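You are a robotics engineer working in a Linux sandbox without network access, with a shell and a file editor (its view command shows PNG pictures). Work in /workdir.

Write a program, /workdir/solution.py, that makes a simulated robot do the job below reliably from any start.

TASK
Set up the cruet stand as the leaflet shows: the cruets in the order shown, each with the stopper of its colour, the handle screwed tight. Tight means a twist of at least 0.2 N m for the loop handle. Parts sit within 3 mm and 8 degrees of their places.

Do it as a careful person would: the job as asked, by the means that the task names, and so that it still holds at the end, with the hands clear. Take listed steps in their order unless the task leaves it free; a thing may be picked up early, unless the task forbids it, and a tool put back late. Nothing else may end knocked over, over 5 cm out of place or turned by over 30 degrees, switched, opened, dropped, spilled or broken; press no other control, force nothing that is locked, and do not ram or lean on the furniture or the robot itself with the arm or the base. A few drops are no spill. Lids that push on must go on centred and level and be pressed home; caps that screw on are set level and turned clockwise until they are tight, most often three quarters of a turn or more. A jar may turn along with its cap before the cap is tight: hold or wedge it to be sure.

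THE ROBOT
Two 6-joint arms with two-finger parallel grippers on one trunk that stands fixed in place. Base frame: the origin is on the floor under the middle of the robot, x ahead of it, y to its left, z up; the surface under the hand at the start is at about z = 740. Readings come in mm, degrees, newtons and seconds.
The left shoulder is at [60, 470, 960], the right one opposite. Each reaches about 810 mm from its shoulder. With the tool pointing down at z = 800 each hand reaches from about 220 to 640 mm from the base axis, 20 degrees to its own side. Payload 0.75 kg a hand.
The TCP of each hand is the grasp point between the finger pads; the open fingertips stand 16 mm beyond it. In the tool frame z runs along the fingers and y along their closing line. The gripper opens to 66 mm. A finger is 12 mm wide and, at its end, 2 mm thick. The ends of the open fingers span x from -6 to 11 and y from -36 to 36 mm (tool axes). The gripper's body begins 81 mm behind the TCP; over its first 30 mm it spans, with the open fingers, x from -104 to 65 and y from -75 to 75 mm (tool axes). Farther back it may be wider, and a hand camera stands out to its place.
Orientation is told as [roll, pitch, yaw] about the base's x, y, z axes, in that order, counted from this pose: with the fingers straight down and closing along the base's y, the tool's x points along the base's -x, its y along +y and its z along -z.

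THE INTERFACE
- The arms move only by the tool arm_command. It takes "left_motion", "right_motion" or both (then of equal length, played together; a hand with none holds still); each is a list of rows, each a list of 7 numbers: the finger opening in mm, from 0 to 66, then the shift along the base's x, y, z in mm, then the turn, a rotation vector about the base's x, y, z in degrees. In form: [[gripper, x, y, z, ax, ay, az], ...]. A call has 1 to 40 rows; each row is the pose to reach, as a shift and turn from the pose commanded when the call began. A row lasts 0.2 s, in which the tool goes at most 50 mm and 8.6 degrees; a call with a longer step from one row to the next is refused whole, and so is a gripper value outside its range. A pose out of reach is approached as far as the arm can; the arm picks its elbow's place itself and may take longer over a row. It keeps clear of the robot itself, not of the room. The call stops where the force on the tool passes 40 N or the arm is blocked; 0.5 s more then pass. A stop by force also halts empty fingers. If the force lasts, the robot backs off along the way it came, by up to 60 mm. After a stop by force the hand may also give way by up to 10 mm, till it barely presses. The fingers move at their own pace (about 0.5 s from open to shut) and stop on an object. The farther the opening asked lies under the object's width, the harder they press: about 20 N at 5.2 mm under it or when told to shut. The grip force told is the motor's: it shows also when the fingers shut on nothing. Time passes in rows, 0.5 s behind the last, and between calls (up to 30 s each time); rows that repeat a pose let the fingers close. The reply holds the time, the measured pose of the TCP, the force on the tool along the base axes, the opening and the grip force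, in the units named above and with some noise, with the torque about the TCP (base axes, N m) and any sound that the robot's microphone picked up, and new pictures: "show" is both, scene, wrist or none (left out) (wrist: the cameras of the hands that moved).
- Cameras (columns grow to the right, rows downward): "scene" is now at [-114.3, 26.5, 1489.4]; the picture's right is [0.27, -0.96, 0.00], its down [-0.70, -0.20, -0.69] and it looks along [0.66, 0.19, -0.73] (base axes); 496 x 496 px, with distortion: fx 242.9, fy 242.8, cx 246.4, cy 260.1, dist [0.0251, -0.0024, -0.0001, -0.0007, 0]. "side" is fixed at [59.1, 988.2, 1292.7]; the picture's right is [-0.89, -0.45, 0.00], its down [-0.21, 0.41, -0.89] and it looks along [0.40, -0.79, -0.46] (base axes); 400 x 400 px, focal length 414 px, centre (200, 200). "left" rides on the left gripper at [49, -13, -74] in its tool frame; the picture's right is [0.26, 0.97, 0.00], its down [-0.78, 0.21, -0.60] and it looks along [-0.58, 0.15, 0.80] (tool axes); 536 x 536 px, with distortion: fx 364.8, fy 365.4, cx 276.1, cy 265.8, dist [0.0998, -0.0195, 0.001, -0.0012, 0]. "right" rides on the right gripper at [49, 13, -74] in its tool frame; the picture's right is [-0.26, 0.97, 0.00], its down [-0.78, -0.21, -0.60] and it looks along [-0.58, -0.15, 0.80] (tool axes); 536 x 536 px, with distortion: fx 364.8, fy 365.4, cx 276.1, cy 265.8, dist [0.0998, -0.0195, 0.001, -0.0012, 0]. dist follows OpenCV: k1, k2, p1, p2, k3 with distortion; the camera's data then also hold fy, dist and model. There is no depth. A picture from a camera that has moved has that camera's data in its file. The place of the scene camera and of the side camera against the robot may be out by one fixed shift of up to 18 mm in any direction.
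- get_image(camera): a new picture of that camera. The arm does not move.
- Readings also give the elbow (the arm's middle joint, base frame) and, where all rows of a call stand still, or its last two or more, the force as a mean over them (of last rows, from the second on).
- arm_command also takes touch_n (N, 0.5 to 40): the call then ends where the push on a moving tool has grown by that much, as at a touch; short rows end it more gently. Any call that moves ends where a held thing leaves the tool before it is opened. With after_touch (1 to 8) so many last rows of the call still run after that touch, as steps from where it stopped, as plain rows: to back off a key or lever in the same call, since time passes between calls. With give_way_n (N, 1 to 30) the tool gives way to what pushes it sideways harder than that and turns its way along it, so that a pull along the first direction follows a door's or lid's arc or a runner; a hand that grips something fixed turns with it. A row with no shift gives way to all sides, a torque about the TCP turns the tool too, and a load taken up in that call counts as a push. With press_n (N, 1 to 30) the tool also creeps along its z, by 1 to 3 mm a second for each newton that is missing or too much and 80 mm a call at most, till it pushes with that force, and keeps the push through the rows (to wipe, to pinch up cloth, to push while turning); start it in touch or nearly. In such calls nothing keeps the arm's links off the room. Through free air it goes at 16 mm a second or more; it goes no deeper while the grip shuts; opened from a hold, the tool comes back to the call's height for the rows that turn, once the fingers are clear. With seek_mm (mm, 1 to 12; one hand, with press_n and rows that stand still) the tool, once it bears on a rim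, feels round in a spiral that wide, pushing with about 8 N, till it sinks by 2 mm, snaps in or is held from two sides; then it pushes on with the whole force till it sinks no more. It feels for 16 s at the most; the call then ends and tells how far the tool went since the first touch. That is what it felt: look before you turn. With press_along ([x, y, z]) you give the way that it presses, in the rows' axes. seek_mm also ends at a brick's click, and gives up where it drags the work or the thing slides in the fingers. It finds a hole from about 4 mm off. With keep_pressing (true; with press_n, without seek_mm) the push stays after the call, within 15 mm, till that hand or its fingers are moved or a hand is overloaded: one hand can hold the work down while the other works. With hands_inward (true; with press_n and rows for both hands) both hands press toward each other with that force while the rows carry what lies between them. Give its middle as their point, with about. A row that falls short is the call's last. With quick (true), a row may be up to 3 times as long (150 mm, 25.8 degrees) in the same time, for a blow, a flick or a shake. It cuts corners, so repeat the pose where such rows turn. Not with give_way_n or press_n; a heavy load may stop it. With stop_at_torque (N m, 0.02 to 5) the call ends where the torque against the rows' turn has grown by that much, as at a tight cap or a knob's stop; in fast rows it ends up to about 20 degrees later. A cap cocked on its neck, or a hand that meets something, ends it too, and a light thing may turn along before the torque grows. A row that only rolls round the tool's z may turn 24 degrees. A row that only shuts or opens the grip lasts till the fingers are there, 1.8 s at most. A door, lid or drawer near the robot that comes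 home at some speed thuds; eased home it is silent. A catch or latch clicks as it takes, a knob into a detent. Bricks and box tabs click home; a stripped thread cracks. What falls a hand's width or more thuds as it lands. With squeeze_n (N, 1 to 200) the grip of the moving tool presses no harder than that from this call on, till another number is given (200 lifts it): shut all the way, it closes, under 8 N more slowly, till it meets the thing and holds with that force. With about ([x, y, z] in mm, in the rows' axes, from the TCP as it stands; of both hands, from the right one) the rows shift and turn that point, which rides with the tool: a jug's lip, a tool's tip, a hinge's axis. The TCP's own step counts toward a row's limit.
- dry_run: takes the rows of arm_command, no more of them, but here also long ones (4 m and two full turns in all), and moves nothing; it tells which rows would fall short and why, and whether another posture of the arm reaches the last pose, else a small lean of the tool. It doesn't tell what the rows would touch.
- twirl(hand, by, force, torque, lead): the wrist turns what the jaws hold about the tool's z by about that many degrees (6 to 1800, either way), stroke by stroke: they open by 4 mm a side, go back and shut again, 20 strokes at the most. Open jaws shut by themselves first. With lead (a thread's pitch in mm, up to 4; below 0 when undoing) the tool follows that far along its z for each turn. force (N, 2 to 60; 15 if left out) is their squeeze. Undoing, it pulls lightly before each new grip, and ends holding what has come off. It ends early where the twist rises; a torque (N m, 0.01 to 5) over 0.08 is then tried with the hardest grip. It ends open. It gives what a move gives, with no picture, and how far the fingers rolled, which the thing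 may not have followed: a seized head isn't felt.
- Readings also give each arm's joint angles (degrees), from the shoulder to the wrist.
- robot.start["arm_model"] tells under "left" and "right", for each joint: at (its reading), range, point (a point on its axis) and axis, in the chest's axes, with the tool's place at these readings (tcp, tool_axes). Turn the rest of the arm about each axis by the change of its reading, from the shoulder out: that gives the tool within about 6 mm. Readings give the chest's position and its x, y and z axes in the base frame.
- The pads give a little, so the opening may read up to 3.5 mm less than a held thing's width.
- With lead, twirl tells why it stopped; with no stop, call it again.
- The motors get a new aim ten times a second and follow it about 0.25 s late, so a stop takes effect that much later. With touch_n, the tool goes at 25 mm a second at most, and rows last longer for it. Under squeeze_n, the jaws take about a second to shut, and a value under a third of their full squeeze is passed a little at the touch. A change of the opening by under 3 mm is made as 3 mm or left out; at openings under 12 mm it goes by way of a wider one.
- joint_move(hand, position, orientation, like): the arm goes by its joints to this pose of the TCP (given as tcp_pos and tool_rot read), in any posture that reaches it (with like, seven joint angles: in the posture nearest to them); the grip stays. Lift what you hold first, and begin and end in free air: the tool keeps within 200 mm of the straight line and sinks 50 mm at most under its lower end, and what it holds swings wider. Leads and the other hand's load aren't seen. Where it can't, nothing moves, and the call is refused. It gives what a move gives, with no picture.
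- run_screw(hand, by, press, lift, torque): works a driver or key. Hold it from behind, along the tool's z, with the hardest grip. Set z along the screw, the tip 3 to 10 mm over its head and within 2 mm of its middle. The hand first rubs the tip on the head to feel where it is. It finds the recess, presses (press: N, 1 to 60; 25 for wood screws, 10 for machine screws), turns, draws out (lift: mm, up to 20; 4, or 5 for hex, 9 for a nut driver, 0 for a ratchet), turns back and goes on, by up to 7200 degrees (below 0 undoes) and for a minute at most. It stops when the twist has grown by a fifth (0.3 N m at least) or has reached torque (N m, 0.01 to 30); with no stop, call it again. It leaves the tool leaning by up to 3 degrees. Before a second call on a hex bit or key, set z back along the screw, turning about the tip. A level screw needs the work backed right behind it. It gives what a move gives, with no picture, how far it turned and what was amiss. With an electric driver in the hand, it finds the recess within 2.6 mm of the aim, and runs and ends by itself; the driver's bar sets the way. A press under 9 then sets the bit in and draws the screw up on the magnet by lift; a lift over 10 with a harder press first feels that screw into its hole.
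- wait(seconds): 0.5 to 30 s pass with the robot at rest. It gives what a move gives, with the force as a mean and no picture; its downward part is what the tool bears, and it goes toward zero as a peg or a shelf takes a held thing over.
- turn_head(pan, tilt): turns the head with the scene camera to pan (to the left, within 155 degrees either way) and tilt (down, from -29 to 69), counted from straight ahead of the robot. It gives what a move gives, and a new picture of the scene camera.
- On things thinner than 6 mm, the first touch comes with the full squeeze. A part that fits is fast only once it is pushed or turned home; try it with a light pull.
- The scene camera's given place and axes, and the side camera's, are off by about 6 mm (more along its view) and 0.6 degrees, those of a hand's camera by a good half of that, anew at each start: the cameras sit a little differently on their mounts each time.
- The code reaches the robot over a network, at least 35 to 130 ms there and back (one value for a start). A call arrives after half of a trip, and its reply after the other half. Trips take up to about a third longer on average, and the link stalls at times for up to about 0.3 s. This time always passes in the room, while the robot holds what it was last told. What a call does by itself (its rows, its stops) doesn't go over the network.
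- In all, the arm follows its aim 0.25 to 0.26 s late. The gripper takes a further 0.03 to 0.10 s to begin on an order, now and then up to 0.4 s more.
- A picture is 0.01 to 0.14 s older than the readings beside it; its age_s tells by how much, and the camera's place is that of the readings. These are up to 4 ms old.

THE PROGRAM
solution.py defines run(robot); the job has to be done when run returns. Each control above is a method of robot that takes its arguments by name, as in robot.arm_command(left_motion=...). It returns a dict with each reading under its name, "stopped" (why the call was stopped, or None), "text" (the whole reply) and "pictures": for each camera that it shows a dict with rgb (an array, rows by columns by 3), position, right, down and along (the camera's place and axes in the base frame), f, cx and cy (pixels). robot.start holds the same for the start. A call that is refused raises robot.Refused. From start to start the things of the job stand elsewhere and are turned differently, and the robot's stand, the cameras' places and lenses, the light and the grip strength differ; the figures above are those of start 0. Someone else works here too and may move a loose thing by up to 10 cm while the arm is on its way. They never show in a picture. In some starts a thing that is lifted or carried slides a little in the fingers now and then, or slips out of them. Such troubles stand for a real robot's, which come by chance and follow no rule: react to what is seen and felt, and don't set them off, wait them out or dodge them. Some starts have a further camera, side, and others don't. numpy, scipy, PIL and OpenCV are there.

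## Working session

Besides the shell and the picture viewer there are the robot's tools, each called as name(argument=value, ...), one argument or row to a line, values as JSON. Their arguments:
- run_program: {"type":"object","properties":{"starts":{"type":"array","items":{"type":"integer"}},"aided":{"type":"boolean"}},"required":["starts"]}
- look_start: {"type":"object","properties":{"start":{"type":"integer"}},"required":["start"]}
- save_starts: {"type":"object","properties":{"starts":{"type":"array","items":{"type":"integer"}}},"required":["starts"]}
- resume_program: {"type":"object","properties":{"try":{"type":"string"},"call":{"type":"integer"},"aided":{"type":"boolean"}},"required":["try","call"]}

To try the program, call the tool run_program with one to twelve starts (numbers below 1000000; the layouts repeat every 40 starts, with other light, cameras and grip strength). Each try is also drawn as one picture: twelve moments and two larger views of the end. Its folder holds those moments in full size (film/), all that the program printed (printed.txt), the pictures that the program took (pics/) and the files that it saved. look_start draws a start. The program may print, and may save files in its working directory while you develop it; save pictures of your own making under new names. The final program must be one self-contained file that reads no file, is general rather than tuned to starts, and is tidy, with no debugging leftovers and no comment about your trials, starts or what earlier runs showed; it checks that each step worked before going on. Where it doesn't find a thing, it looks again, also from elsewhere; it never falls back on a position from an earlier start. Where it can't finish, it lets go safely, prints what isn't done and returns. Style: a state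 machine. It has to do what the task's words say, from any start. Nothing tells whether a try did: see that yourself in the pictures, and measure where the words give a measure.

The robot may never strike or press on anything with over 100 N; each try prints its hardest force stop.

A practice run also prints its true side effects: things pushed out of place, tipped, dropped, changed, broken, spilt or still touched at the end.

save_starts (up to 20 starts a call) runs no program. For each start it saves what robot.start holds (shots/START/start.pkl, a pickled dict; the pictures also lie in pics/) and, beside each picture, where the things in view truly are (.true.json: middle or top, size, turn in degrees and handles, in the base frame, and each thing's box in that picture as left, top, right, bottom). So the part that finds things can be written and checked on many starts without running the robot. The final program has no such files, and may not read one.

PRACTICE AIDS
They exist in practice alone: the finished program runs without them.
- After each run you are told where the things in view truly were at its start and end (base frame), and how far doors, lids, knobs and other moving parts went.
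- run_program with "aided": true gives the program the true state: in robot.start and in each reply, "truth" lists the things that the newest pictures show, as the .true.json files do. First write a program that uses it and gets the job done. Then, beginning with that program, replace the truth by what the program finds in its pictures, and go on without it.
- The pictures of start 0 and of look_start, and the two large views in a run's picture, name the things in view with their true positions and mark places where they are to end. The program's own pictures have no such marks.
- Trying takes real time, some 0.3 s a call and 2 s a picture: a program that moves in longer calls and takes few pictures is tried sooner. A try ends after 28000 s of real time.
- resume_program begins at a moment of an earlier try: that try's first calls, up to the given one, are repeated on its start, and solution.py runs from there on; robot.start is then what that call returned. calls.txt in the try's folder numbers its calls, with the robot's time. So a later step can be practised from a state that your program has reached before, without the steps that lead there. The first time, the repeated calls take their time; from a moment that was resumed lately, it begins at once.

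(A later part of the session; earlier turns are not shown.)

```bash
cd /workdir && cat src/a_geom.py src/b_solids.py src/c_parts.py src/d_view.py
```

```text
import collections
import contextlib
import functools
import itertools

import cv2
import numpy as np
from scipy import ndimage
from scipy.spatial import ConvexHull
from scipy.spatial.distance import cdist
from scipy.spatial.transform import Rotation

# ---------------------------------------------------------------- geometry

UP = np.array([0.0, 0.0, 1.0])
TOOL_DOWN = np.diag([-1.0, 1.0, -1.0])


def unit(v):
    v = np.asarray(v, float)
    return v / np.maximum(np.linalg.norm(v, axis=-1, keepdims=True), 1e-12)


def norm(v):
    return float(np.linalg.norm(v))


def wrap(angle, period=360.0):
    return (angle + period / 2) % period - period / 2


def rot(vector):
    """Rotation matrix of a rotation vector in degrees."""
    return cv2.Rodrigues(np.radians(np.asarray(vector, float)))[0]


def rotvec(matrix):
    return Rotation.from_matrix(matrix).as_rotvec(degrees=True)


def rot_axis(index, angle):
    c, s = np.cos(np.radians(angle)), np.sin(np.radians(angle))
    i, j = (index + 1) % 3, (index + 2) % 3
    matrix = np.eye(3)
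    matrix[i, i], matrix[i, j], matrix[j, i], matrix[j, j] = c, -s, s, c
    return matrix


def swing(a, b):
    """The least rotation that takes direction a to direction b."""
    axis = np.cross(unit(a), unit(b))
    return rot(unit(axis) * np.degrees(np.arctan2(norm(axis), unit(a) @ unit(b))))


def angle_between(a, b):
    return float(np.degrees(np.arccos(np.clip(unit(a) @ unit(b), -1, 1))))


def heading(v):
    return float(np.degrees(np.arctan2(v[1], v[0])))


def direction(angle):
    return rot_axis(2, angle)[:, 0]


class Pose:
    """A rigid placement: rotation R and position p."""

    def __init__(self, p=(0, 0, 0), R=None):
        self.p = np.array(p, float)
        self.R = np.eye(3) if R is None else np.array(R, float)

    def __matmul__(self, other):
        return Pose(self.p + self.R @ other.p, self.R @ other.R)

    def __call__(self, points):
        return np.asarray(points, float) @ self.R.T + self.p

    @property
    def axis(self):
        return self.R[:, 2]

    def inverse(self):
        return Pose(-self.R.T @ self.p, self.R.T)

    def shifted(self, shift):
        return Pose(self.p + shift, self.R)

    def raised(self, height):
        return self.shifted(UP * height)

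    def turned(self, turn, about=None):
        about = self.p if about is None else about
        return Pose(about + turn @ (self.p - about), turn @ self.R)

    def toward(self, other, share):
        return Pose(self.p + share * (other.p - self.p), rot(share * rotvec(other.R @ self.R.T)) @ self.R)


def tool_axes(yaw, tilt=0.0):
    """Fingers down, closing line level, leaning by tilt so that they point along the heading yaw."""
    return rot_axis(2, yaw) @ rot_axis(1, -tilt) @ TOOL_DOWN


# ---------------------------------------------------------------- kinematics

UPPER_ARM = np.array([60.0, 0.0, 300.0])
FOREARM, HAND = 300.0, 199.7
FLANGE_TO_TOOL = np.array([[0.0, 0, 1], [0, 1, 0], [-1, 0, 0]])
JOINT_LOW = np.array([-175.0, -104, 2, -175, -105, -175])
JOINT_HIGH = np.array([175.0, 70, 152, 175, 126, 175])


class Chain:
    """The six joints of one arm."""

    def __init__(self, side):
        self.sign = -1.0 if side == "left" else 1.0
        self.shoulder = np.array([60.0, -470.0 * self.sign, 960.0])

    def links(self, q):
        """Each joint's point and axis, and the tool's pose."""
        R1 = rot_axis(2, self.sign * q[0])
        R2 = R1 @ rot_axis(1, q[1])
        R3 = R2 @ rot_axis(1, q[2] - 90)
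        R5 = R3 @ rot_axis(0, self.sign * q[3]) @ rot_axis(1, q[4])
        R6 = R5 @ rot_axis(0, self.sign * q[5])
        elbow = self.shoulder + R2 @ UPPER_ARM
        wrist = elbow + R3[:, 0] * FOREARM
        points = np.array([self.shoulder, self.shoulder, elbow, wrist, wrist, wrist])
        axes = np.array([self.sign * UP, R1[:, 1], R1[:, 1], self.sign * R3[:, 0], R5[:, 1], self.sign * R5[:, 0]])
        return points, axes, Pose(wrist + R6[:, 0] * HAND, R6 @ FLANGE_TO_TOOL)

    def forward(self, q):
        return self.links(q)[2]

    def inverse(self, pose, near=None):
        """Joint angles for a tool pose (wrist bent forward, or as in near); None out of reach."""
        d = pose.p - HAND * pose.axis - self.shoulder
        radius, span, upper = np.hypot(d[0], d[1]), norm(d), norm(UPPER_ARM)
        if not 60 < span < upper + FOREARM - 0.05:
            return None
        lift = np.arccos((upper ** 2 + span ** 2 - FOREARM ** 2) / (2 * upper * span))
        bend = np.arccos((upper ** 2 + FOREARM ** 2 - span ** 2) / (2 * upper * FOREARM))
        offset = np.degrees(np.arctan2(UPPER_ARM[0], UPPER_ARM[2]))
        q = np.zeros(6)
        q[0] = self.sign * heading(d)
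        q[1] = 90 - np.degrees(np.arctan2(d[2], radius) + lift) - offset
        q[2] = 180 - np.degrees(bend) + offset
        M = (rot_axis(2, self.sign * q[0]) @ rot_axis(1, q[1] + q[2] - 90)).T @ pose.R @ FLANGE_TO_TOOL.T
        q[3] = self.sign * np.degrees(np.arctan2(M[1, 0], -M[2, 0]))
        q[4] = np.degrees(np.arccos(np.clip(M[0, 0], -1, 1)))
        q[5] = self.sign * np.degrees(np.arctan2(M[0, 1], M[0, 2]))
        if near is None:
            return q
        options = [q, q * [1, 1, 1, 1, -1, 1] + [0, 0, 0, 180, 0, 180]]
        return min((near + wrap(o - near) for o in options), key=lambda o: norm(o - near))


# ---------------------------------------------------------------- solids and their edges

class Lathe:
    """A solid of revolution. The profile (radius, height) runs anticlockwise; creases are its drawn corners."""

    CELL = 0.25

    def __init__(self, profile, creases=(), place=None, spacing=2.5):
        self.profile = np.array(profile, float)
        self.place = place or Pose()
        r, z = self.profile.T
        self.low, self.size = z.min(), np.array([r.max(), np.ptp(z)])
        self.centre = self.place([0, 0, self.low + self.size[1] / 2])
        self.reach = float(np.hypot(self.size[0], self.size[1] / 2))
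        self.section = np.zeros((self.size[::-1] / self.CELL + 4).astype(int), np.uint8)
        outline = (self.profile - [0, self.low]) / self.CELL + [0, 1]
        cv2.fillPoly(self.section, [np.round(outline * 16).astype(np.int32)], 1, shift=4)
        self.section = cv2.erode(self.section, np.ones((3, 3), np.uint8)).astype(bool)
        step = np.roll(self.profile, -1, 0) - self.profile
        corners = [(k, a) for k in range(len(r)) if r[k] > 0
                   for a in np.linspace(0, 2 * np.pi, int(2 * np.pi * r[k] / spacing) + 4, endpoint=False)]
        counts = np.maximum(np.round(np.linalg.norm(step, axis=1) / spacing), 1).astype(int)
        sides = [(k, (i + 0.5) / n, s) for k, n in enumerate(counts) if r[k] + np.roll(r, -1)[k] > 0
                 for i in range(n) for s in (-1, 1)]
        self.corner, self.corner_angle = np.array([c[0] for c in corners]), np.array([c[1] for c in corners])
        self.side, self.side_share, self.side_sign = (np.array(column) for column in zip(*sides))
        self.crease = np.isin(self.corner, list(creases))

    def edges(self, eye):
        """Points, tangents and outward normals of the edges; which are outline, and which are drawn at all."""
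        eye = self.place.inverse()(eye)
        distance, bearing = max(np.hypot(eye[0], eye[1]), 1e-6), np.arctan2(eye[1], eye[0])
        step = np.roll(self.profile, -1, 0) - self.profile
        normal = unit(step[:, ::-1] * [1, -1])

        def spun(rz, angle):
            return np.c_[rz[:, 0] * np.cos(angle), rz[:, 0] * np.sin(angle), rz[:, 1]]

        k, angle = self.corner, self.corner_angle
        points = spun(self.profile[k], angle)
        before, after = spun(normal[k - 1], angle), spun(normal[k], angle)
        front_before, front_after = ((before * (eye - points)).sum(1) > 0), ((after * (eye - points)).sum(1) > 0)
        convex = (normal[k - 1] * step[k]).sum(1) < 0
        outline = (front_before != front_after) & convex
        drawn = outline | (self.crease & front_before & front_after)
        rims = points, np.c_[-np.sin(angle), np.cos(angle), 0 * angle], unit(before + after), outline, drawn

        k = self.side
        rz = self.profile[k] + step[k] * self.side_share[:, None]
        slope = normal[k, 1] / np.where(abs(normal[k, 0]) < 1e-9, 1e-9, normal[k, 0])
        cosine = (rz[:, 0] - slope * (eye[2] - rz[:, 1])) / distance
        angle = bearing + self.side_sign * np.arccos(np.clip(cosine, -1, 1))
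        drawn = (abs(cosine) < 1) & (normal[k, 0] > 0)
        limbs = spun(rz, angle), spun(unit(step[k]), angle), spun(normal[k], angle), drawn, drawn

        points, tangents, normals, outline, drawn = (np.concatenate(pair) for pair in zip(rims, limbs))
        return self.place(points), tangents @ self.place.R.T, normals @ self.place.R.T, outline, drawn

    def pieces(self):
        """Sets of points whose convex hulls together make up the solid's surface."""
        angles = np.arange(20) * np.pi / 10
        circles = [self.place(np.c_[r * np.cos(angles), r * np.sin(angles), z + 0 * angles]) for r, z in self.profile]
        return [np.r_[a, b] for a, b in zip(circles, circles[1:])]

    def hides(self, eye, points):
        hidden = np.zeros(len(points), bool)
        length = np.linalg.norm(points - eye, axis=1)
        rays = (points - eye) / length[:, None]
        middle = rays @ (self.centre - eye)
        half = np.sqrt(np.maximum(self.reach ** 2 - norm(self.centre - eye) ** 2 + middle ** 2, 0))
        first, last = middle - half, np.minimum(middle + half, length - 0.3)
        near = (half > 0) & (last > first)
        if near.any():
            depth = first[near, None] + (last - first)[near, None] * np.linspace(0, 1, 32)
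            local = self.place.inverse()(eye) + (rays[near] @ self.place.R)[:, None] * depth[..., None]
            rows = np.clip((local[..., 2] - self.low) / self.CELL + 1.5, 0, self.section.shape[0] - 1).astype(int)
            columns = np.minimum(np.hypot(local[..., 0], local[..., 1]) / self.CELL + 0.5, self.section.shape[1] - 1)
            hidden[near] = self.section[rows, columns.astype(int)].any(1)
        return hidden


class Wire:
    """Straight edges, each from one point to another."""

    def __init__(self, segments, spacing=1.5):
        self.segments = np.array(segments, float)
        counts = np.linalg.norm(self.segments[:, 1] - self.segments[:, 0], axis=1) // spacing + 1
        self.index = np.repeat(np.arange(len(counts)), counts.astype(int))
        self.share = np.concatenate([(np.arange(n) + 0.5) / n for n in counts])[:, None]

    def edges(self, eye):
        a, b = self.segments[self.index, 0], self.segments[self.index, 1]
        drawn = np.ones(len(a), bool)
        return a + self.share * (b - a), unit(b - a), np.zeros_like(a), ~drawn, drawn

    def pieces(self):
        return []

    def hides(self, eye, points):
        return np.zeros(len(points), bool)


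class Convex(Wire):
    """The convex hull of some corners, with the given straight edges."""

    def __init__(self, corners, segments=None, spacing=1.5):
        super().__init__([corners[:2]] if segments is None else segments, spacing)
        self.corners, self.planes = corners, ConvexHull(corners).equations

    def pieces(self):
        return [np.linspace(self.corners[:, None], self.corners[None], 7).reshape(-1, 3)]

    def hides(self, eye, points):
        start = self.planes[:, :3] @ eye + self.planes[:, 3] + 0.15
        rate = (points - eye) @ self.planes[:, :3].T
        cross = -start / np.where(abs(rate) < 1e-9, 1e-9, rate)
        return np.where(rate < 0, cross, 0).max(1) < np.where(rate >= 0, cross, 1).min(1)


class Shape:
    """A rigid thing made of solids. A round one looks the same however it is turned about its z."""

    def __init__(self, solids, middle, is_round=False):
        self.solids, self.middle, self.is_round = solids, np.array([0.0, 0.0, middle]), is_round
        self.pieces = [piece for solid in solids for piece in solid.pieces()]
        self.area = np.ptp(np.concatenate(self.pieces), axis=0)[1:].prod()

    def edges(self, eye):
        return [np.concatenate(column) for column in zip(*(solid.edges(eye) for solid in self.solids))]

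    def hides(self, eye, points):
        return np.any([solid.hides(eye, points) for solid in self.solids], axis=0)


def square(side, height):
    return np.array([[x * side / 2, y * side / 2, height] for x, y in ((1, 1), (-1, 1), (-1, -1), (1, -1))])


def loop_of(corners):
    return list(zip(corners, np.roll(corners, -1, 0)))


# ---------------------------------------------------------------- the parts and the fingers (mm)

TABLE = 740.0
DISC_TOP, FRAME_SEAT, POST_TOP, HANDLE_SEAT, STUD_TOP = 15.0, 41.5, 62.3, 63.6, 77.0
RING_OFFSET, RING_HEIGHT, HUB_HEIGHT = 33.0, 8.2, 22.0
CRUET_HEIGHT, PEG_LENGTH, BLOCK_HEIGHT = 90.0, 13.7, 24.0
LOOP_CENTRE, LOOP_RADIUS, LOOP_TUBE = 77.0, 19.0, 3.7
PLAN_VIEW_HEIGHT, PLAN_VIEW_SETBACK, LEAFLET_HEIGHT = 62.0, 33.0, 270.0
RINGS = [np.array([x * RING_OFFSET, y * RING_OFFSET, 0]) for x, y in ((1, 1), (1, -1), (-1, -1), (-1, 1))]  # clockwise


def make_box(low, high, spacing):
    return Convex(np.r_[low, high], loop_of(low) + loop_of(high) + list(zip(low, high)), spacing)


POST = make_box(square(9.5, FRAME_SEAT), square(9.5, POST_TOP), 1.0)


def make_stand(*post):
    return Shape([*post,
        Lathe([(0, 0), (72.3, 0), (73.4, 12.6), (72.2, DISC_TOP), (0, DISC_TOP)], [2, 3], spacing=4),
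        Lathe([(0, DISC_TOP), (13, DISC_TOP), (8, 20.8), (8, 38.4), (11.1, 39.4), (11.1, FRAME_SEAT), (0, FRAME_SEAT)],
              [1, 5], spacing=2),
        Lathe([(0, POST_TOP), (2.6, POST_TOP), (2.6, 76.4), (2, STUD_TOP), (0, STUD_TOP)], spacing=1.5)], 40)


def make_frame():
    ring = [(19.8, 0), (23.5, 0), (23.5, RING_HEIGHT), (21, RING_HEIGHT), (19.8, 6.7)]
    hub = [(0, 0), (11.6, 0), (11.6, 21.4), (11, HUB_HEIGHT), (0, HUB_HEIGHT)]
    return Shape([Lathe(ring, [2, 3], Pose(centre), spacing=3) for centre in RINGS]
                 + [Lathe(hub, [3], spacing=2), Wire(loop_of(square(10.1, HUB_HEIGHT + 0.01)))], 10)


def make_cruet():
    return Shape([Lathe([(0, 0), (16.8, 0), (18.6, 2.7), (18.6, 51.7), (16.6, 60.4), (9.9, 69.3), (9.8, 73.5),
                         (9.8, 84.9), (11.2, 88), (11.2, CRUET_HEIGHT), (7.1, CRUET_HEIGHT), (6, 88.8), (6, 70),
                         (0, 70)], [9, 11], spacing=2)], 50, is_round=True)


def make_stopper():
    return Shape([Lathe([(0, 0), (4.5, 0), (5.3, 1.3), (5.3, PEG_LENGTH), (8.7, PEG_LENGTH), (8.7, 15.7), (5.4, 16.6),
                         (10.2, 20.8), (10.2, 31), (4, 38), (2.9, 39.5), (0, 39.5)], [9, 10], spacing=1.2)],
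                 20, is_round=True)


def make_handle():
    angles = np.arange(16) * np.pi / 8
    stem = [(3, 0), (13.9, 0), (13.9, 3.1), (7.3, 8.1), (5, 45.1), (7.9, 52.2), (4.2, 59.6), (0, 59.6), (0, 12), (3, 12)]
    tube = np.c_[LOOP_RADIUS + LOOP_TUBE * np.cos(angles), LOOP_TUBE * np.sin(angles)]
    return Shape([Lathe(stem, [0, 1, 2, 3], spacing=2),
                  Lathe(tube, place=Pose([0, 0, LOOP_CENTRE], rot_axis(1, 90)), spacing=2)], 50)


def make_block():
    return Shape([make_box(square(1, 0) * [200, 45, 1], square(1, BLOCK_HEIGHT) * [200, 45, 1], 3.0)], 12)


SHAPES = {"stand": make_stand(), "frame": make_frame(), "cruet": make_cruet(), "stopper": make_stopper(),
          "handle": make_handle(), "block": make_block()}

FINGER_TIP = np.array([[8.8, -0.15, 16], [-1.2, -0.15, 16], [8.8, 1.35, 16], [-1.2, 1.35, 16]])
FINGER_BACK = np.array([[24, 5.35, -45], [-22.1, 5.35, -45], [21.3, 27.15, -45], [-22.1, 27.15, -45]])


def make_fingers(opening, swell=0.0):
    """The two wedges in the tool's frame, grown by swell on every side."""
    grow = swell * np.array([[1, -1, 1], [-1, -1, 1], [1, 1, 1], [-1, 1, 1]])
    wedges = []
    for side in (1, -1):
        tip, back = ((corners + grow + [0, opening / 2, 0]) * [1, side, 1] for corners in (FINGER_TIP, FINGER_BACK))
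        drawn = [(tip[0], tip[1]), (tip[1], back[1]), (tip[2], tip[2] + 0.6 * (back[2] - tip[2]))]
        wedges.append(Convex(np.r_[tip, tip + 1.5 * (back - tip)], drawn))
    return Shape(wedges, 0)


# ---------------------------------------------------------------- pictures, and fitting shapes to them

def spread(shift, turn):
    """A covariance of a pose from its standard deviations in mm and degrees."""
    return np.diag(np.r_[np.ones(3) * shift, np.ones(3) * turn] ** 2)


def pose_change(old, new, shape):
    return np.r_[new(shape.middle) - old(shape.middle), rotvec(new.R @ old.R.T)]


def changed_pose(pose, change, shape):
    return pose.turned(rot(change[3:]), pose(shape.middle)).shifted(change[:3])


class Sighting:
    """A shape fitted to a picture: its pose, what the edges alone say of it, and how well they bear it out."""

    def __init__(self, pose, information=np.zeros((6, 6)), pull=np.zeros(6), match=0.0, share=0.0):
        self.pose, self.information, self.pull, self.match, self.share = pose, information, pull, match, share


class View:
    """One picture with its camera. Blockers are the (shape, pose) pairs that may hide what is looked for."""

    def __init__(self, picture, pose=None):
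        u, _, vt = np.linalg.svd(np.array([picture["right"], picture["down"], picture["along"]], float).T)
        self.pose = pose or Pose(picture["position"], u @ vt)
        self.focal = np.array([picture["f"], picture.get("fy", picture["f"])])
        self.centre = np.array([picture["cx"], picture["cy"]])
        self.dist = np.array(picture.get("dist", np.zeros(5)), float)
        self.rgb = picture["rgb"]
        self.size = self.rgb.shape[0]
        self.smooth = cv2.GaussianBlur(self.rgb.astype(np.float32), (0, 0), 0.7)
        soft = cv2.GaussianBlur(self.smooth, (0, 0), 0.8)
        gx, gy = cv2.Sobel(soft, -1, 1, 0) / 8, cv2.Sobel(soft, -1, 0, 1) / 8
        xx, xy, yy = (gx * gx).mean(2), (gx * gy).mean(2), (gy * gy).mean(2)
        self.grain = 3 * np.sqrt(np.percentile(xx + yy, 25)) + 0.3
        self.edge_maps = np.zeros((8, self.size, self.size), np.float32)
        for k in range(8):
            c, s = np.cos(k * np.pi / 8), np.sin(k * np.pi / 8)
            across = np.maximum(c * c * xx + 2 * c * s * xy + s * s * yy, 0)
            contrast = np.sqrt(across) - np.sqrt(np.maximum(xx + yy - across, 0))
            self.edge_maps[k] = cv2.GaussianBlur(contrast / (np.sqrt(xx + yy) + self.grain), (0, 0), 1.0)

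    def project(self, points):
        local = (np.asarray(points, float) - self.pose.p) @ self.pose.R
        depth = np.maximum(local[..., 2], 1e-3)
        x, y = np.clip(local[..., 0] / depth, -1.6, 1.6), np.clip(local[..., 1] / depth, -1.6, 1.6)
        k1, k2, p1, p2, _ = self.dist
        r2 = x * x + y * y
        gain = 1 + k1 * r2 + k2 * r2 * r2
        return np.stack([x * gain + 2 * p1 * x * y + p2 * (r2 + 2 * x * x),
                         y * gain + p1 * (r2 + 2 * y * y) + 2 * p2 * x * y], -1) * self.focal + self.centre

    def rays(self, pixels):
        matrix = np.array([[self.focal[0], 0, self.centre[0]], [0, self.focal[1], self.centre[1]], [0, 0, 1]])
        xy = cv2.undistortPoints(np.array(pixels, float).reshape(-1, 1, 2), matrix, self.dist)[:, 0]
        return unit(np.c_[xy, np.ones(len(xy))] @ self.pose.R.T)

    def on_level(self, pixels, height):
        rays = self.rays(pixels)
        return self.pose.p + rays * (height - self.pose.p[2]) / np.minimum(rays[:, 2:], -1e-3)

    def inside(self, pixels, border=4):
        return ((pixels >= border) & (pixels <= self.size - 1 - border)).all(-1)

    def sample(self, image, pixels):
        return cv2.remap(image, pixels.astype(np.float32), None, cv2.INTER_LINEAR, borderMode=cv2.BORDER_REPLICATE)

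    def clear(self, points, blockers):
        """Which points the camera sees."""
        seen = self.inside(self.project(points))
        for shape, pose in blockers:
            if seen.any():
                back = pose.inverse()
                seen[seen] = ~shape.hides(back(self.pose.p), back(points[seen]))
        return seen

    def silhouette(self, bodies):
        """The pixels that these (shape, pose) pairs cover, holes and all."""
        mask = np.zeros((self.size, self.size), np.uint8)
        for shape, pose in bodies:
            pixels = np.round(self.project(pose(np.concatenate(shape.pieces))) * 8).astype(np.int32)
            for piece in np.split(pixels, np.cumsum([len(piece) for piece in shape.pieces])[:-1]):
                cv2.fillConvexPoly(mask, cv2.convexHull(piece), 1, shift=3)
        return mask.astype(bool)

    def contour(self, shape, pose, blockers):
        """The edge points that show, their pixels and normals in the picture, and their share of all edges."""
        eye = pose.inverse()(self.pose.p)
        points, tangents, _, _, drawn = shape.edges(eye)
        drawn[drawn] = ~shape.hides(eye, points[drawn])
        points, tangents = pose(points[drawn]), tangents[drawn] @ pose.R.T
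        seen = self.clear(points, blockers)
        pixels = self.project(points[seen])
        along = self.project(points[seen] + 0.1 * tangents[seen]) - pixels
        return points[seen], pixels, unit(along[:, ::-1] * [1, -1]), seen.sum() / max(len(seen), 1)

    def scores(self, pixels, normals):
        """How clearly an edge with that normal runs through each pixel, from -1 to 1."""
        bins = np.round(np.arctan2(normals[..., 1], normals[..., 0]) / np.pi * 8).astype(int) % 8
        cells = np.clip(np.round(pixels).astype(int), 0, self.size - 1)
        return self.edge_maps[bins, cells[..., 1], cells[..., 0]]

    def slide(self, shape, pose, reach, blockers):
        """The pose moved across the picture, by up to reach mm, to where the most edges agree."""
        points, pixels, normals, _ = self.contour(shape, pose, blockers)
        if len(points) < 10:
            return pose
        middle = points.mean(0)
        radius = int(np.clip(reach * self.focal[0] / norm(middle - self.pose.p), 2, 80))
        maps = np.pad(self.edge_maps, ((0, 0), (radius, radius), (radius, radius)))
        bins = np.round(np.arctan2(normals[:, 1], normals[:, 0]) / np.pi * 8).astype(int) % 8
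        steps = np.arange(-radius, radius + 1)
        total = -0.04 * len(points) * (steps[:, None] ** 2 + steps ** 2) / radius ** 2
        for (x, y), k in zip(np.round(pixels).astype(int), bins):
            total += maps[k, y:y + len(steps), x:x + len(steps)]
        y, x = np.unravel_index(total.argmax(), total.shape)
        pixel = self.project(middle)
        return pose.turned(swing(*self.rays([pixel, pixel + [steps[x], steps[y]]])), self.pose.p)

    def crossings(self, pixels, normals, length):
        """Where edges cross each normal within length pixels, and a weight for each."""
        steps = np.arange(-length - 1.5, length + 1.6, 0.5)
        line = pixels[:, None] + steps[None, :, None] * normals[:, None]
        beside = (normals[:, ::-1] * [1, -1])[:, None]
        profile = np.mean([self.sample(self.smooth, line + a * beside) for a in (-1.2, 0, 1.2)], axis=0)
        slope = np.sqrt(((profile[:, 2:] - profile[:, :-2]) ** 2).mean(2))
        slope = ndimage.convolve1d(slope, [0.25, 0.5, 0.25], axis=1)
        a, b, c = slope[:, :-2], slope[:, 1:-1], slope[:, 2:]
        places = steps[2:-2] + 0.25 * np.clip((a - c) / np.minimum(a - 2 * b + c, -1e-6), -1, 1)
        strength = b * b / (b * b + self.grain ** 2) * np.sqrt(b / (b.max(1, keepdims=True) + 1e-6))
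        return places, strength * ((b > a) & (b >= c))

    def fit(self, shape, expected, covariance, blockers, pose=None, lengths=(7, 4, 2.5)):
        """Refines a pose on the picture's edges, held to the expected pose as firmly as the covariance says."""
        pose, prior = pose or expected, np.linalg.inv(covariance)
        for length in lengths:
            points, pixels, normals, _ = self.contour(shape, pose, blockers)
            if len(points) < 10:
                return Sighting(expected)
            places, strength = self.crossings(pixels, normals, length)
            rates = np.stack([((self.project(points + 0.1 * e) - pixels) * normals).sum(1) * 10 for e in np.eye(3)], 1)
            rates = np.c_[rates, np.radians(np.cross(points - pose(shape.middle), rates))]
            worth = min(1.0, 180 / norm(points.mean(0) - self.pose.p)) / 3
            so_far, change = pose_change(expected, pose, shape), np.zeros(6)
            for width in np.geomspace(length / 2, max(length / 6, 0.6), 8):
                votes = strength * np.exp(-0.5 * ((places - (rates @ change)[:, None]) / width) ** 2)
                weighted = rates.T * worth * votes.sum(1) / (votes.sum(1) + 0.15)
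                information, pull = weighted @ rates, weighted @ ((votes * places).sum(1) / (votes.sum(1) + 1e-9))
                change = np.linalg.solve(information + prior, pull - prior @ so_far)
            pose = changed_pose(pose, change, shape)
        points, pixels, normals, share = self.contour(shape, pose, blockers)
        match = float(self.scores(pixels, normals).sum() / (len(points) + 5))
        return Sighting(pose, information, pull - information @ change, match, share)


def find_mount(picture, tool, opening):
    """The hand camera's pose in the tool's frame, from where the open fingers show, and how well they match."""
    view, fingers = View(picture), make_fingers(opening)
    view.pose = tool.inverse() @ view.pose
    points, _, normals, _ = view.contour(fingers, Pose(), [])
    near_tip = points[:, 2] > -15
    steps = np.arange(-13, 13.1, 1.3)
    shifts = np.array(list(itertools.product(steps, repeat=3)))
    scores = view.scores(view.project(points[near_tip] + shifts[:, None]), normals[near_tip][None]).mean(1)
    best = Pose(shifts[np.argmax(scores - 0.0003 * (shifts ** 2).sum(1))])
    sighting = view.fit(fingers, Pose(), spread(3.5, 0.3), [], best, lengths=(10, 6, 4, 3))
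    return sighting.pose.inverse() @ view.pose, sighting.match
```

```bash
cd /workdir && cat src/e_arm.py src/f_world.py src/g_find.py
```

```text
# ---------------------------------------------------------------- moving an arm

REVERSAL = np.array([0.05, 0.1, 1.0, 0.03, 0.03, 0.03])  # over so many degrees a joint's friction turns round


class Setback(Exception):
    """A step did not work out; the job looks again and goes on."""


class Arm:
    """One arm. Its joints read wrong by an offset, and by a small part that holds only near one posture."""

    def __init__(self, robot, side):
        self.robot, self.side, self.chain = robot, side, Chain(side)
        self.read(robot.start)
        self.offset, self.local, self.anchor = np.zeros(6), np.zeros(6), self.reading
        self.relax()
        self.opening, self.held = 66.0, None
        self.mount, self.mount_match = find_mount(robot.start["pictures"][side], self.pose, self.width)

    def read(self, reply):
        turn = Rotation.from_euler("xyz", reply[self.side + "_tool_rot"], degrees=True).as_matrix()
        coarse = np.array(reply[self.side + "_joint angles"])[[0, 1, 3, 4, 5, 6]]
        fine = self.chain.inverse(Pose(reply[self.side + "_tcp_pos"], turn @ TOOL_DOWN), coarse)
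        self.reading = coarse if fine is None or abs(fine - coarse).max() > 0.5 else fine
        self.reply, self.width = reply, reply[self.side + "_gripper_width"]
        self.force, self.moment = np.array(reply[self.side + "_force"]), np.array(reply[self.side + "_moment"])

    def memory(self, reading):
        return np.exp(-abs(reading - self.anchor).max() / 30)

    def corrected(self, reading):
        return reading + self.offset + self.local * self.memory(reading)

    @property
    def angles(self):
        return self.corrected(self.reading)

    @property
    def pose(self):
        return self.chain.forward(self.angles)

    @property
    def wound(self):
        """How far the last joint is turned clockwise."""
        return self.chain.sign * self.angles[5]

    def lead(self, angles, way):
        """By how much the commands lead the joints against friction and weight; way is 1 forward, -1 backward."""
        points, _, pose = self.chain.links(angles)
        masses = np.array([points[2], points[3], points[3] + 110 * pose.axis]) - points[0]
        weight = masses @ direction(self.chain.sign * angles[0]) @ [0.5, 0.4, 1.0]
        backward = np.array([-0.15, -0.3 - 0.0026 * weight, -0.62, -0.2, -0.34, -0.08])
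        forward = np.array([0.15, -0.1, 0.03, 0.17, 0.24, 0.16])
        return (forward + backward + way * (forward - backward)) / 2

    def follow(self, path, **options):
        """Plays true joint angles, a row each. Tells why it was stopped, if it was."""
        error, previous, surplus = self.angles - self.reading, self.angles, self.surplus
        poses = [self.chain.forward(self.command)]
        for angles in path:
            step, previous = angles - previous, angles
            way = np.clip(self.way + step / REVERSAL, -1, 1)
            self.way, surplus = way, surplus * np.exp(-abs(step) / 8) * (way * self.way >= 0)
            self.command = angles - error + self.lead(angles, self.way) + surplus
            last, pose = poses[-1], self.chain.forward(self.command)
            parts = int(max(norm(pose.p - last.p) / 48, norm(rotvec(pose.R @ last.R.T)) / 8.3)) + 1
            poses += [last.toward(pose, part / parts) for part in range(1, parts + 1)]
        for first in range(0, len(poses) - 1, 40):
            rows = [[float(v) for v in (self.opening, *(pose.p - poses[first].p), *rotvec(pose.R @ poses[first].R.T))]
                    for pose in poses[first + 1:first + 41]]
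            try:
                self.read(self.robot.arm_command(**{self.side + "_motion": rows}, **options))
            except self.robot.Refused as refusal:
                raise Setback("a move was refused: %s" % refusal) from refusal
            if self.reply["stopped"]:
                break
        self.surplus = np.clip(self.command - self.reading - self.lead(self.angles, self.way), -2, 2)
        stopped = self.reply["stopped"]
        if stopped or "press_n" in options:
            self.relax()
        return stopped

    def solve(self, pose, near=None):
        angles = self.chain.inverse(pose, self.angles if near is None else near)
        if angles is None:
            raise Setback("a pose is out of reach")
        return angles

    def line(self, target, step):
        """Joint angles along the straight way to a pose, slowing toward its end."""
        start, path = self.pose, [self.angles]
        count = int(max(norm(target.p - start.p) / step, norm(rotvec(target.R @ start.R.T)) / 6)) + 2
        for share in 1 - (1 - np.arange(1, count + 1) / count) ** 1.5:
            path.append(self.solve(start.toward(target, share), path[-1]))
        return path[1:]

    def run(self, path):
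        stopped = self.follow(path)
        if stopped:
            raise Setback("the %s arm was stopped: %s" % (self.side, stopped))
        if norm(self.chain.forward(path[-1]).p - self.pose.p) > 30:
            self.relax()
            raise Setback("the %s arm did not get there" % self.side)

    def go(self, target, step=25):
        self.run(self.line(target, step))

    def arc(self, goal, bulge=np.zeros(3)):
        """Joint angles on the way to these, all joints in step, with the middle shifted by bulge. None out of reach."""
        start, path = self.angles, []
        count = int(max((norm(self.chain.forward(goal).p - self.pose.p) + 2 * norm(bulge)) / 32, abs(goal - start).max() / 5.5)) + 3
        for phase in np.pi * np.arange(1, count + 1) / count:
            angles = start + (goal - start) * (1 - np.cos(phase)) / 2
            if bulge.any():
                angles = self.chain.inverse(self.chain.forward(angles).shifted(bulge * np.sin(phase)), angles)
                if angles is None or angles[4] < 12 or (angles < JOINT_LOW + 4).any() or (angles > JOINT_HIGH - 4).any():
                    return None
            path.append(angles)
        return path

    def roll(self, angle, step):
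        """Joint angles that turn the tool clockwise about its own axis by the last joint alone."""
        shares = np.linspace(0, 1, int(abs(angle) / step) + 1)[1:]
        return [self.angles + [0, 0, 0, 0, 0, self.chain.sign * angle * share] for share in shares]

    def carrying(self, point, shift, level=False):
        """Joint angles that shift a point of the tool by the large joints alone, since the wrist sticks and slips.

        A level shift leaves the height free and spares the shoulder, which has the most play."""
        angles, goal = self.angles, self.pose(point) + shift
        joints, ways = ([0, 2], [0, 1]) if level else ([0, 1, 2], [0, 1, 2])
        for _ in range(3):
            points, axes, pose = self.chain.links(angles)
            rates = np.radians(np.cross(axes, pose(point) - points))[np.ix_(joints, ways)]
            angles[joints] += np.linalg.solve(rates @ rates.T + 0.01 * np.eye(len(joints)), rates @ (goal - pose(point))[ways])
        return angles

    def settle(self, target, point=(0, 0, 0), within=0.6, height_within=2.5, tries=8):
        """Works a point of the tool to where it is when the tool has the target pose, always coming from above."""
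        for _ in range(2):
            if norm(rotvec(target.R @ self.pose.R.T)) > 1.5:
                self.run([self.solve(target)] * 2)
        for _ in range(tries):
            miss = target(point) - self.pose(point)
            if norm(miss[:2]) < within and abs(miss[2]) < height_within:
                break
            if miss[2] > height_within:
                self.run([self.carrying(point, miss + 12 * UP)] * 2)
                miss = target(point) - self.pose(point)
            share = 0.8 if self.way[1] > 0 else 0.45  # a shoulder that turns round runs on by some millimetres
            self.run([self.carrying(point, miss * [1, 1, share], level=abs(miss[2]) < height_within)] * 2)

    def relax(self):
        """Sets the command to where the arm is, so that it neither pushes nor springs."""
        position, turn, like = (self.reply[self.side + key] for key in ("_tcp_pos", "_tool_rot", "_joint angles"))
        self.command, self.way, self.surplus = self.reading, np.zeros(6), np.zeros(6)
        with contextlib.suppress(self.robot.Refused):
            self.read(self.robot.joint_move(hand=self.side, position=position, orientation=turn, like=like))

    def set_opening(self, opening, **options):
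        self.opening = opening
        self.follow([self.angles] * 3, **options)

    def take_picture(self):
        stopped = self.follow([self.angles], show="wrist")
        return Shot(self, (self.robot.get_image(camera=self.side) if stopped else self.reply)["pictures"][self.side])


class Shot(View):
    """A picture of a hand's camera. Its pose follows what is learnt of the arm's errors, also later on."""

    def __init__(self, arm, picture):
        super().__init__(picture)
        self.arm, self.reading, self.width, self.tints, self.verdicts = arm, arm.reading, arm.width, None, {}
        self.locate()

    def locate(self):
        self.angles = self.arm.corrected(self.reading)
        self.tool = self.arm.chain.forward(self.angles)
        self.pose = self.tool @ self.arm.mount


# ---------------------------------------------------------------- what is known of the things and the arms' errors

JOINT_OFFSETS = np.array([0.8, 0.8, 0.9, 2.5, 1.3, 1.5])
LOCAL_ERRORS = np.array([0.12, 0.2, 0.2, 0.25, 0.25, 0.3])


class Thing:
    """A part of the set. It has a pose while it is known to rest somewhere, and a grip while a hand holds it."""

    def __init__(self, kind, colour=None):
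        self.kind, self.colour, self.shape = kind, colour, SHAPES[kind]
        self.name = "%s %s" % (colour, kind) if colour else kind
        self.pose = self.grip = None
        self.seated, self.false_places, self.failed_holds = False, [], collections.Counter()

    @property
    def middle(self):
        return self.pose(self.shape.middle)


class World:
    """A Kalman filter over the poses of the things and the joint errors of both arms."""

    def __init__(self, arms, things):
        self.arms, self.things = arms, things
        self.block = {arm: np.arange(12) + 12 * k for k, arm in enumerate(arms)}
        self.block.update({thing: np.arange(6) + 12 * len(arms) + 6 * k for k, thing in enumerate(things)})
        self.covariance = np.diag(np.r_[np.tile(np.r_[JOINT_OFFSETS, LOCAL_ERRORS], len(arms)), np.ones(6 * len(things))] ** 2)

    def put(self, thing, pose, covariance):
        block = self.block[thing]
        self.covariance[block], self.covariance[:, block] = 0, 0
        self.covariance[np.ix_(block, block)] = covariance
        thing.pose = pose

    def loosen(self, things, shift, turn, height=0.0):
        """These things may have slid together over the table."""
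        rates = np.zeros((len(self.covariance), 3))
        for thing in things:
            arm = thing.pose(thing.shape.middle) - things[0].pose.p
            rates[self.block[thing]] = [[shift, 0, -np.radians(turn) * arm[1]], [0, shift, np.radians(turn) * arm[0]],
                                        [0, 0, 0], [0, 0, 0], [0, 0, 0], [0, 0, turn]]
            self.covariance[self.block[thing][2], self.block[thing][2]] += height ** 2
        self.covariance += rates @ rates.T

    def enter(self, shot):
        """Turns to a picture: what was learnt of the arm's local error elsewhere fades."""
        arm = shot.arm
        block, kept = self.block[arm][6:], arm.memory(shot.reading)
        self.covariance[block] *= kept
        self.covariance[:, block] *= kept
        self.covariance[block, block] += (1 - kept ** 2) * LOCAL_ERRORS ** 2
        arm.local, arm.anchor = arm.local * kept, shot.reading
        shot.locate()

    def rates(self, shot, thing):
        """How each error moves the thing as the camera sees it."""
        points, axes, _ = shot.arm.chain.links(shot.angles)
        joints = np.r_[np.radians(np.cross(axes, thing.middle - points)).T, axes.T]
        rates = np.zeros((6, len(self.covariance)))
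        rates[:, self.block[shot.arm]], rates[:, self.block[thing]] = np.tile(-joints, 2), np.eye(6)
        return rates

    def doubt(self, shot, thing):
        rates = self.rates(shot, thing)
        return rates @ self.covariance @ rates.T + spread(0.5, 0.5)

    def learn(self, shot, thing, sighting):
        """Takes a sighting in, unless it is at odds with what is known."""
        sight = sighting.pose(thing.shape.middle) - shot.pose.p
        noise = np.linalg.inv(sighting.information + np.linalg.inv(spread(30, 30)))
        miss = pose_change(thing.pose, sighting.pose, thing.shape) + noise @ sighting.pull
        noise += spread(0.15 + 0.001 * norm(sight), 0.5)
        noise[:3, :3] += np.outer(sight, sight) * (0.008 + 0.4 / thing.shape.area ** 0.5 * norm(sight) / 200) ** 2
        rates = self.rates(shot, thing)
        weight = np.linalg.inv(rates @ self.covariance @ rates.T + noise)
        if miss @ weight @ miss > 30:
            return False
        gain = self.covariance @ rates.T @ weight
        change = gain @ miss
        self.covariance -= gain @ rates @ self.covariance
        self.covariance = (self.covariance + self.covariance.T) / 2
        for arm in self.arms:
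            arm.offset, arm.local = arm.offset + change[self.block[arm][:6]], arm.local + change[self.block[arm][6:]]
        for each in self.things:
            if each.pose:
                each.pose = changed_pose(each.pose, change[self.block[each]], each.shape)
        shot.locate()
        return True

    def blockers(self, shot, apart=None):
        placed = [(thing.shape, thing.pose) for thing in self.things if thing.pose and thing is not apart]
        held = [(thing.shape, shot.tool @ thing.grip) for thing in [shot.arm.held] if thing and thing is not apart]
        return [(make_fingers(shot.width, 0.6), shot.tool)] + held + placed

    def sight(self, shot, thing):
        """Fits a thing near where it is thought to be."""
        doubt, blockers = self.doubt(shot, thing), self.blockers(shot, thing)
        pose = shot.slide(thing.shape, thing.pose, 3 * np.sqrt(np.linalg.eigvalsh(doubt[:3, :3])[-1]), blockers)
        return shot.fit(thing.shape, thing.pose, doubt, blockers, pose)


# ---------------------------------------------------------------- finding things anywhere in a picture

TINTS = {"blue": (-0.32, 0.37), "yellow": (0.11, -0.65), "green": (-0.38, -0.19), "pink": (0.41, 0.06)}
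LYING = {"cruet": (90.0, 18.6), "stopper": (76.0, 4.9), "handle": (96.0, 13.8)}  # lean of the axis, height of the foot


def resting(kind, place, yaw, lying=False):
    """The pose of a thing on the table with its middle over place; lying, its top points along yaw."""
    lean, height = LYING[kind] if lying else (0.0, 0.0)
    R = rot_axis(2, yaw) @ rot_axis(1, lean)
    return Pose([*(place[:2] - R[:2] @ SHAPES[kind].middle), TABLE + height], R)


def table_grid(step, low=(200, -560), high=(800, 700), height=0.0):
    x, y = np.meshgrid(np.arange(low[0], high[0], step), np.arange(low[1], high[1], step), indexing="ij")
    return np.stack([x, y, np.full(x.shape, TABLE + height)], -1)


def log_colours(view):
    """Each pixel's red and blue against its green, and its brightness, as logarithms."""
    red, green, blue = np.moveaxis(np.log(cv2.GaussianBlur(view.smooth, (0, 0), 1.0) + 6), 2, 0)
    return np.dstack([red - green, blue - green, (red + green + blue) / 3])


def table_colour(view, blockers):
    points = table_grid(8, (350, -400), (580, 400)).reshape(-1, 3)
    return np.median(view.sample(log_colours(view), view.project(points[view.clear(points, blockers)])[None])[0], axis=0)


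def colour_mask(view, tints, colour):
    way = unit(TINTS[colour])
    along, across = tints[..., :2] @ way, abs(tints[..., :2] @ [way[1], -way[0]])
    mask = (along > 0.55 * norm(TINTS[colour])) & (across < 0.35 * along + 0.03) & (view.smooth.min(2) < 200)
    return cv2.morphologyEx(mask.astype(np.uint8), cv2.MORPH_CLOSE, np.ones((5, 5), np.uint8))


def centroid(mask):
    moments = cv2.moments(mask.view(np.uint8))
    return np.array([moments["m10"], moments["m01"]]) / max(moments["m00"], 1)


def find_coloured(view, kind, mask, blockers, wall):
    """Poses, standing or lying, in which a cruet or stopper covers blobs of the mask, each with its overlap."""
    shape, found = SHAPES[kind], []
    open_view = ~view.silhouette(blockers)
    count, labels, stats, centres = cv2.connectedComponentsWithStats(mask & open_view)
    for label in range(1, count):
        middle = view.on_level(centres[label], TABLE + 20)[0]
        scale = view.focal[0] / norm(middle - view.pose.p)
        on_bench = 180 < middle[0] < wall + 2 * shape.middle[2] and -560 < middle[1] < 700
        if not (on_bench and 0.15 < stats[label, 4] / scale ** 2 / shape.area < 2):
            continue
        fits = []
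        for lying, yaw in [(False, 0)] + [(True, yaw) for yaw in range(0, 360, 30)]:
            pose, blob = resting(kind, middle, yaw, lying), labels == label
            for _ in range(3):
                cover = view.silhouette([(shape, pose)]) & open_view
                for other in np.flatnonzero(np.bincount(labels[cover], minlength=count) > stats[:, 4] / 2):
                    blob |= labels == other
                overlap = np.count_nonzero(cover & blob) / np.count_nonzero(cover | blob)
                goal, now = view.on_level([centroid(blob), centroid(cover)], pose(shape.middle)[2])
                pose = pose.shifted(goal - now)
            fits.append((overlap, pose))
        found += [fits[0]] + sorted(fits[1:], key=lambda fit: -fit[0])[:2]
    return [(overlap, pose) for overlap, pose in found if overlap > 0.5 and pose.p[0] < wall]


def find_by_edges(view, kind, blockers, wall, step=1.5):
    """Poses on the table in which the edges of a flat part, seen from above, agree with the picture's."""
    shape, level, found = SHAPES[kind], {"stand": DISC_TOP, "block": BLOCK_HEIGHT}.get(kind, RING_HEIGHT), []
    grid = table_grid(step, high=(wall, 700), height=level)
    pixels = view.project(grid)
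    shown = view.inside(pixels) & (view.sample(np.float32(view.silhouette(blockers)), pixels) == 0)
    if not shown.any():
        return []
    box = ndimage.find_objects(shown.astype(int))[0]
    grid, pixels, shown = grid[box], pixels[box], shown[box]
    maps = [view.scores(pixels, (view.project(grid + direction(22.5 * k)) - pixels)[..., ::-1] * [1, -1]) * shown
            for k in range(8)]
    reach = int(110 / step)
    maps = np.pad([cv2.GaussianBlur(each, (0, 0), 0.8) for each in maps], ((0, 0), (reach, reach), (reach, reach)))
    stances = {"stand": [(0, False)], "frame": [(yaw, False) for yaw in range(0, 90, 6)],
               "block": [(yaw, False) for yaw in range(0, 180, 3)],
               "handle": [(yaw, True) for yaw in range(0, 360, 10)] + [(yaw, False) for yaw in range(0, 180, 20)]}
    for yaw, lying in stances[kind]:
        pose = resting(kind, np.zeros(2), yaw, lying)
        points, tangents, _, _, drawn = shape.edges(pose.inverse()(UP * 1e4))
        low = np.flatnonzero(drawn & (abs(pose(points)[:, 2] - TABLE - level) < 6))[::2]
        total = np.zeros(shown.shape, np.float32)
        for point, tangent in zip(pose(points[low]), tangents[low] @ pose.R.T):
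            x, y = np.round(point[:2] / step).astype(int) + reach
            total += maps[round(heading(tangent) / 22.5) % 8, x:x + len(total), y:y + len(total[0])]
        best = np.unravel_index(total.argmax(), total.shape)
        found.append((total[best] / (len(low) + 30), pose.shifted(grid[best] * [1, 1, 0])))
    return sorted(found, key=lambda fit: -fit[0])[:3]


def find_plan_view(masks):
    """The centres, by colour, of four like dots at the corners of a square: the leaflet's view from above."""
    dots = []
    for mask in masks.values():
        _, labels, stats, centres = cv2.connectedComponentsWithStats(ndimage.binary_fill_holes(mask).view(np.uint8))
        dots.append([(centre, area) for centre, (_, _, width, height, area) in zip(centres[1:], stats[1:])
                     if area > 60 and area > 0.6 * width * height and 0.5 < width / height < 2])
    best, least = None, 0.25
    for four in itertools.product(*dots):
        centres, areas = (np.array(column, float) for column in zip(*four))
        order = np.argsort([heading(centre) for centre in centres - centres.mean(0)])
        a, b, c, d = centres[order]
        side = np.sqrt(abs(np.linalg.det([a - c, b - d])) / 2) + 1e-6
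        fault = norm(a - b + c - d) / side + np.log(areas).std() / 3 + abs(np.sqrt(areas.mean()) / side - 0.52)
        if fault < least:
            best, least = {list(masks)[k]: centres[k] for k in order}, fault
    return best


CELL = 4.0
MAP = table_grid(CELL)


def cells(points):
    """Indices into a map of the table."""
    index = np.clip(np.round((points[..., :2] - MAP[0, 0, :2]) / CELL).astype(int), 0, np.array(MAP.shape[:2]) - 1)
    return index[..., 0], index[..., 1]


def relief(shape, pose):
    """A map of how high the shape stands over the table."""
    heights = np.zeros(MAP.shape[:2], np.float32)
    for piece in sorted((pose(piece) for piece in shape.pieces), key=lambda piece: piece[:, 2].max()):
        outline = cv2.convexHull(np.stack(cells(piece)[::-1], 1).astype(np.int32))
        cv2.fillConvexPoly(heights, outline, float(piece[:, 2].max() - TABLE))
    return heights
```

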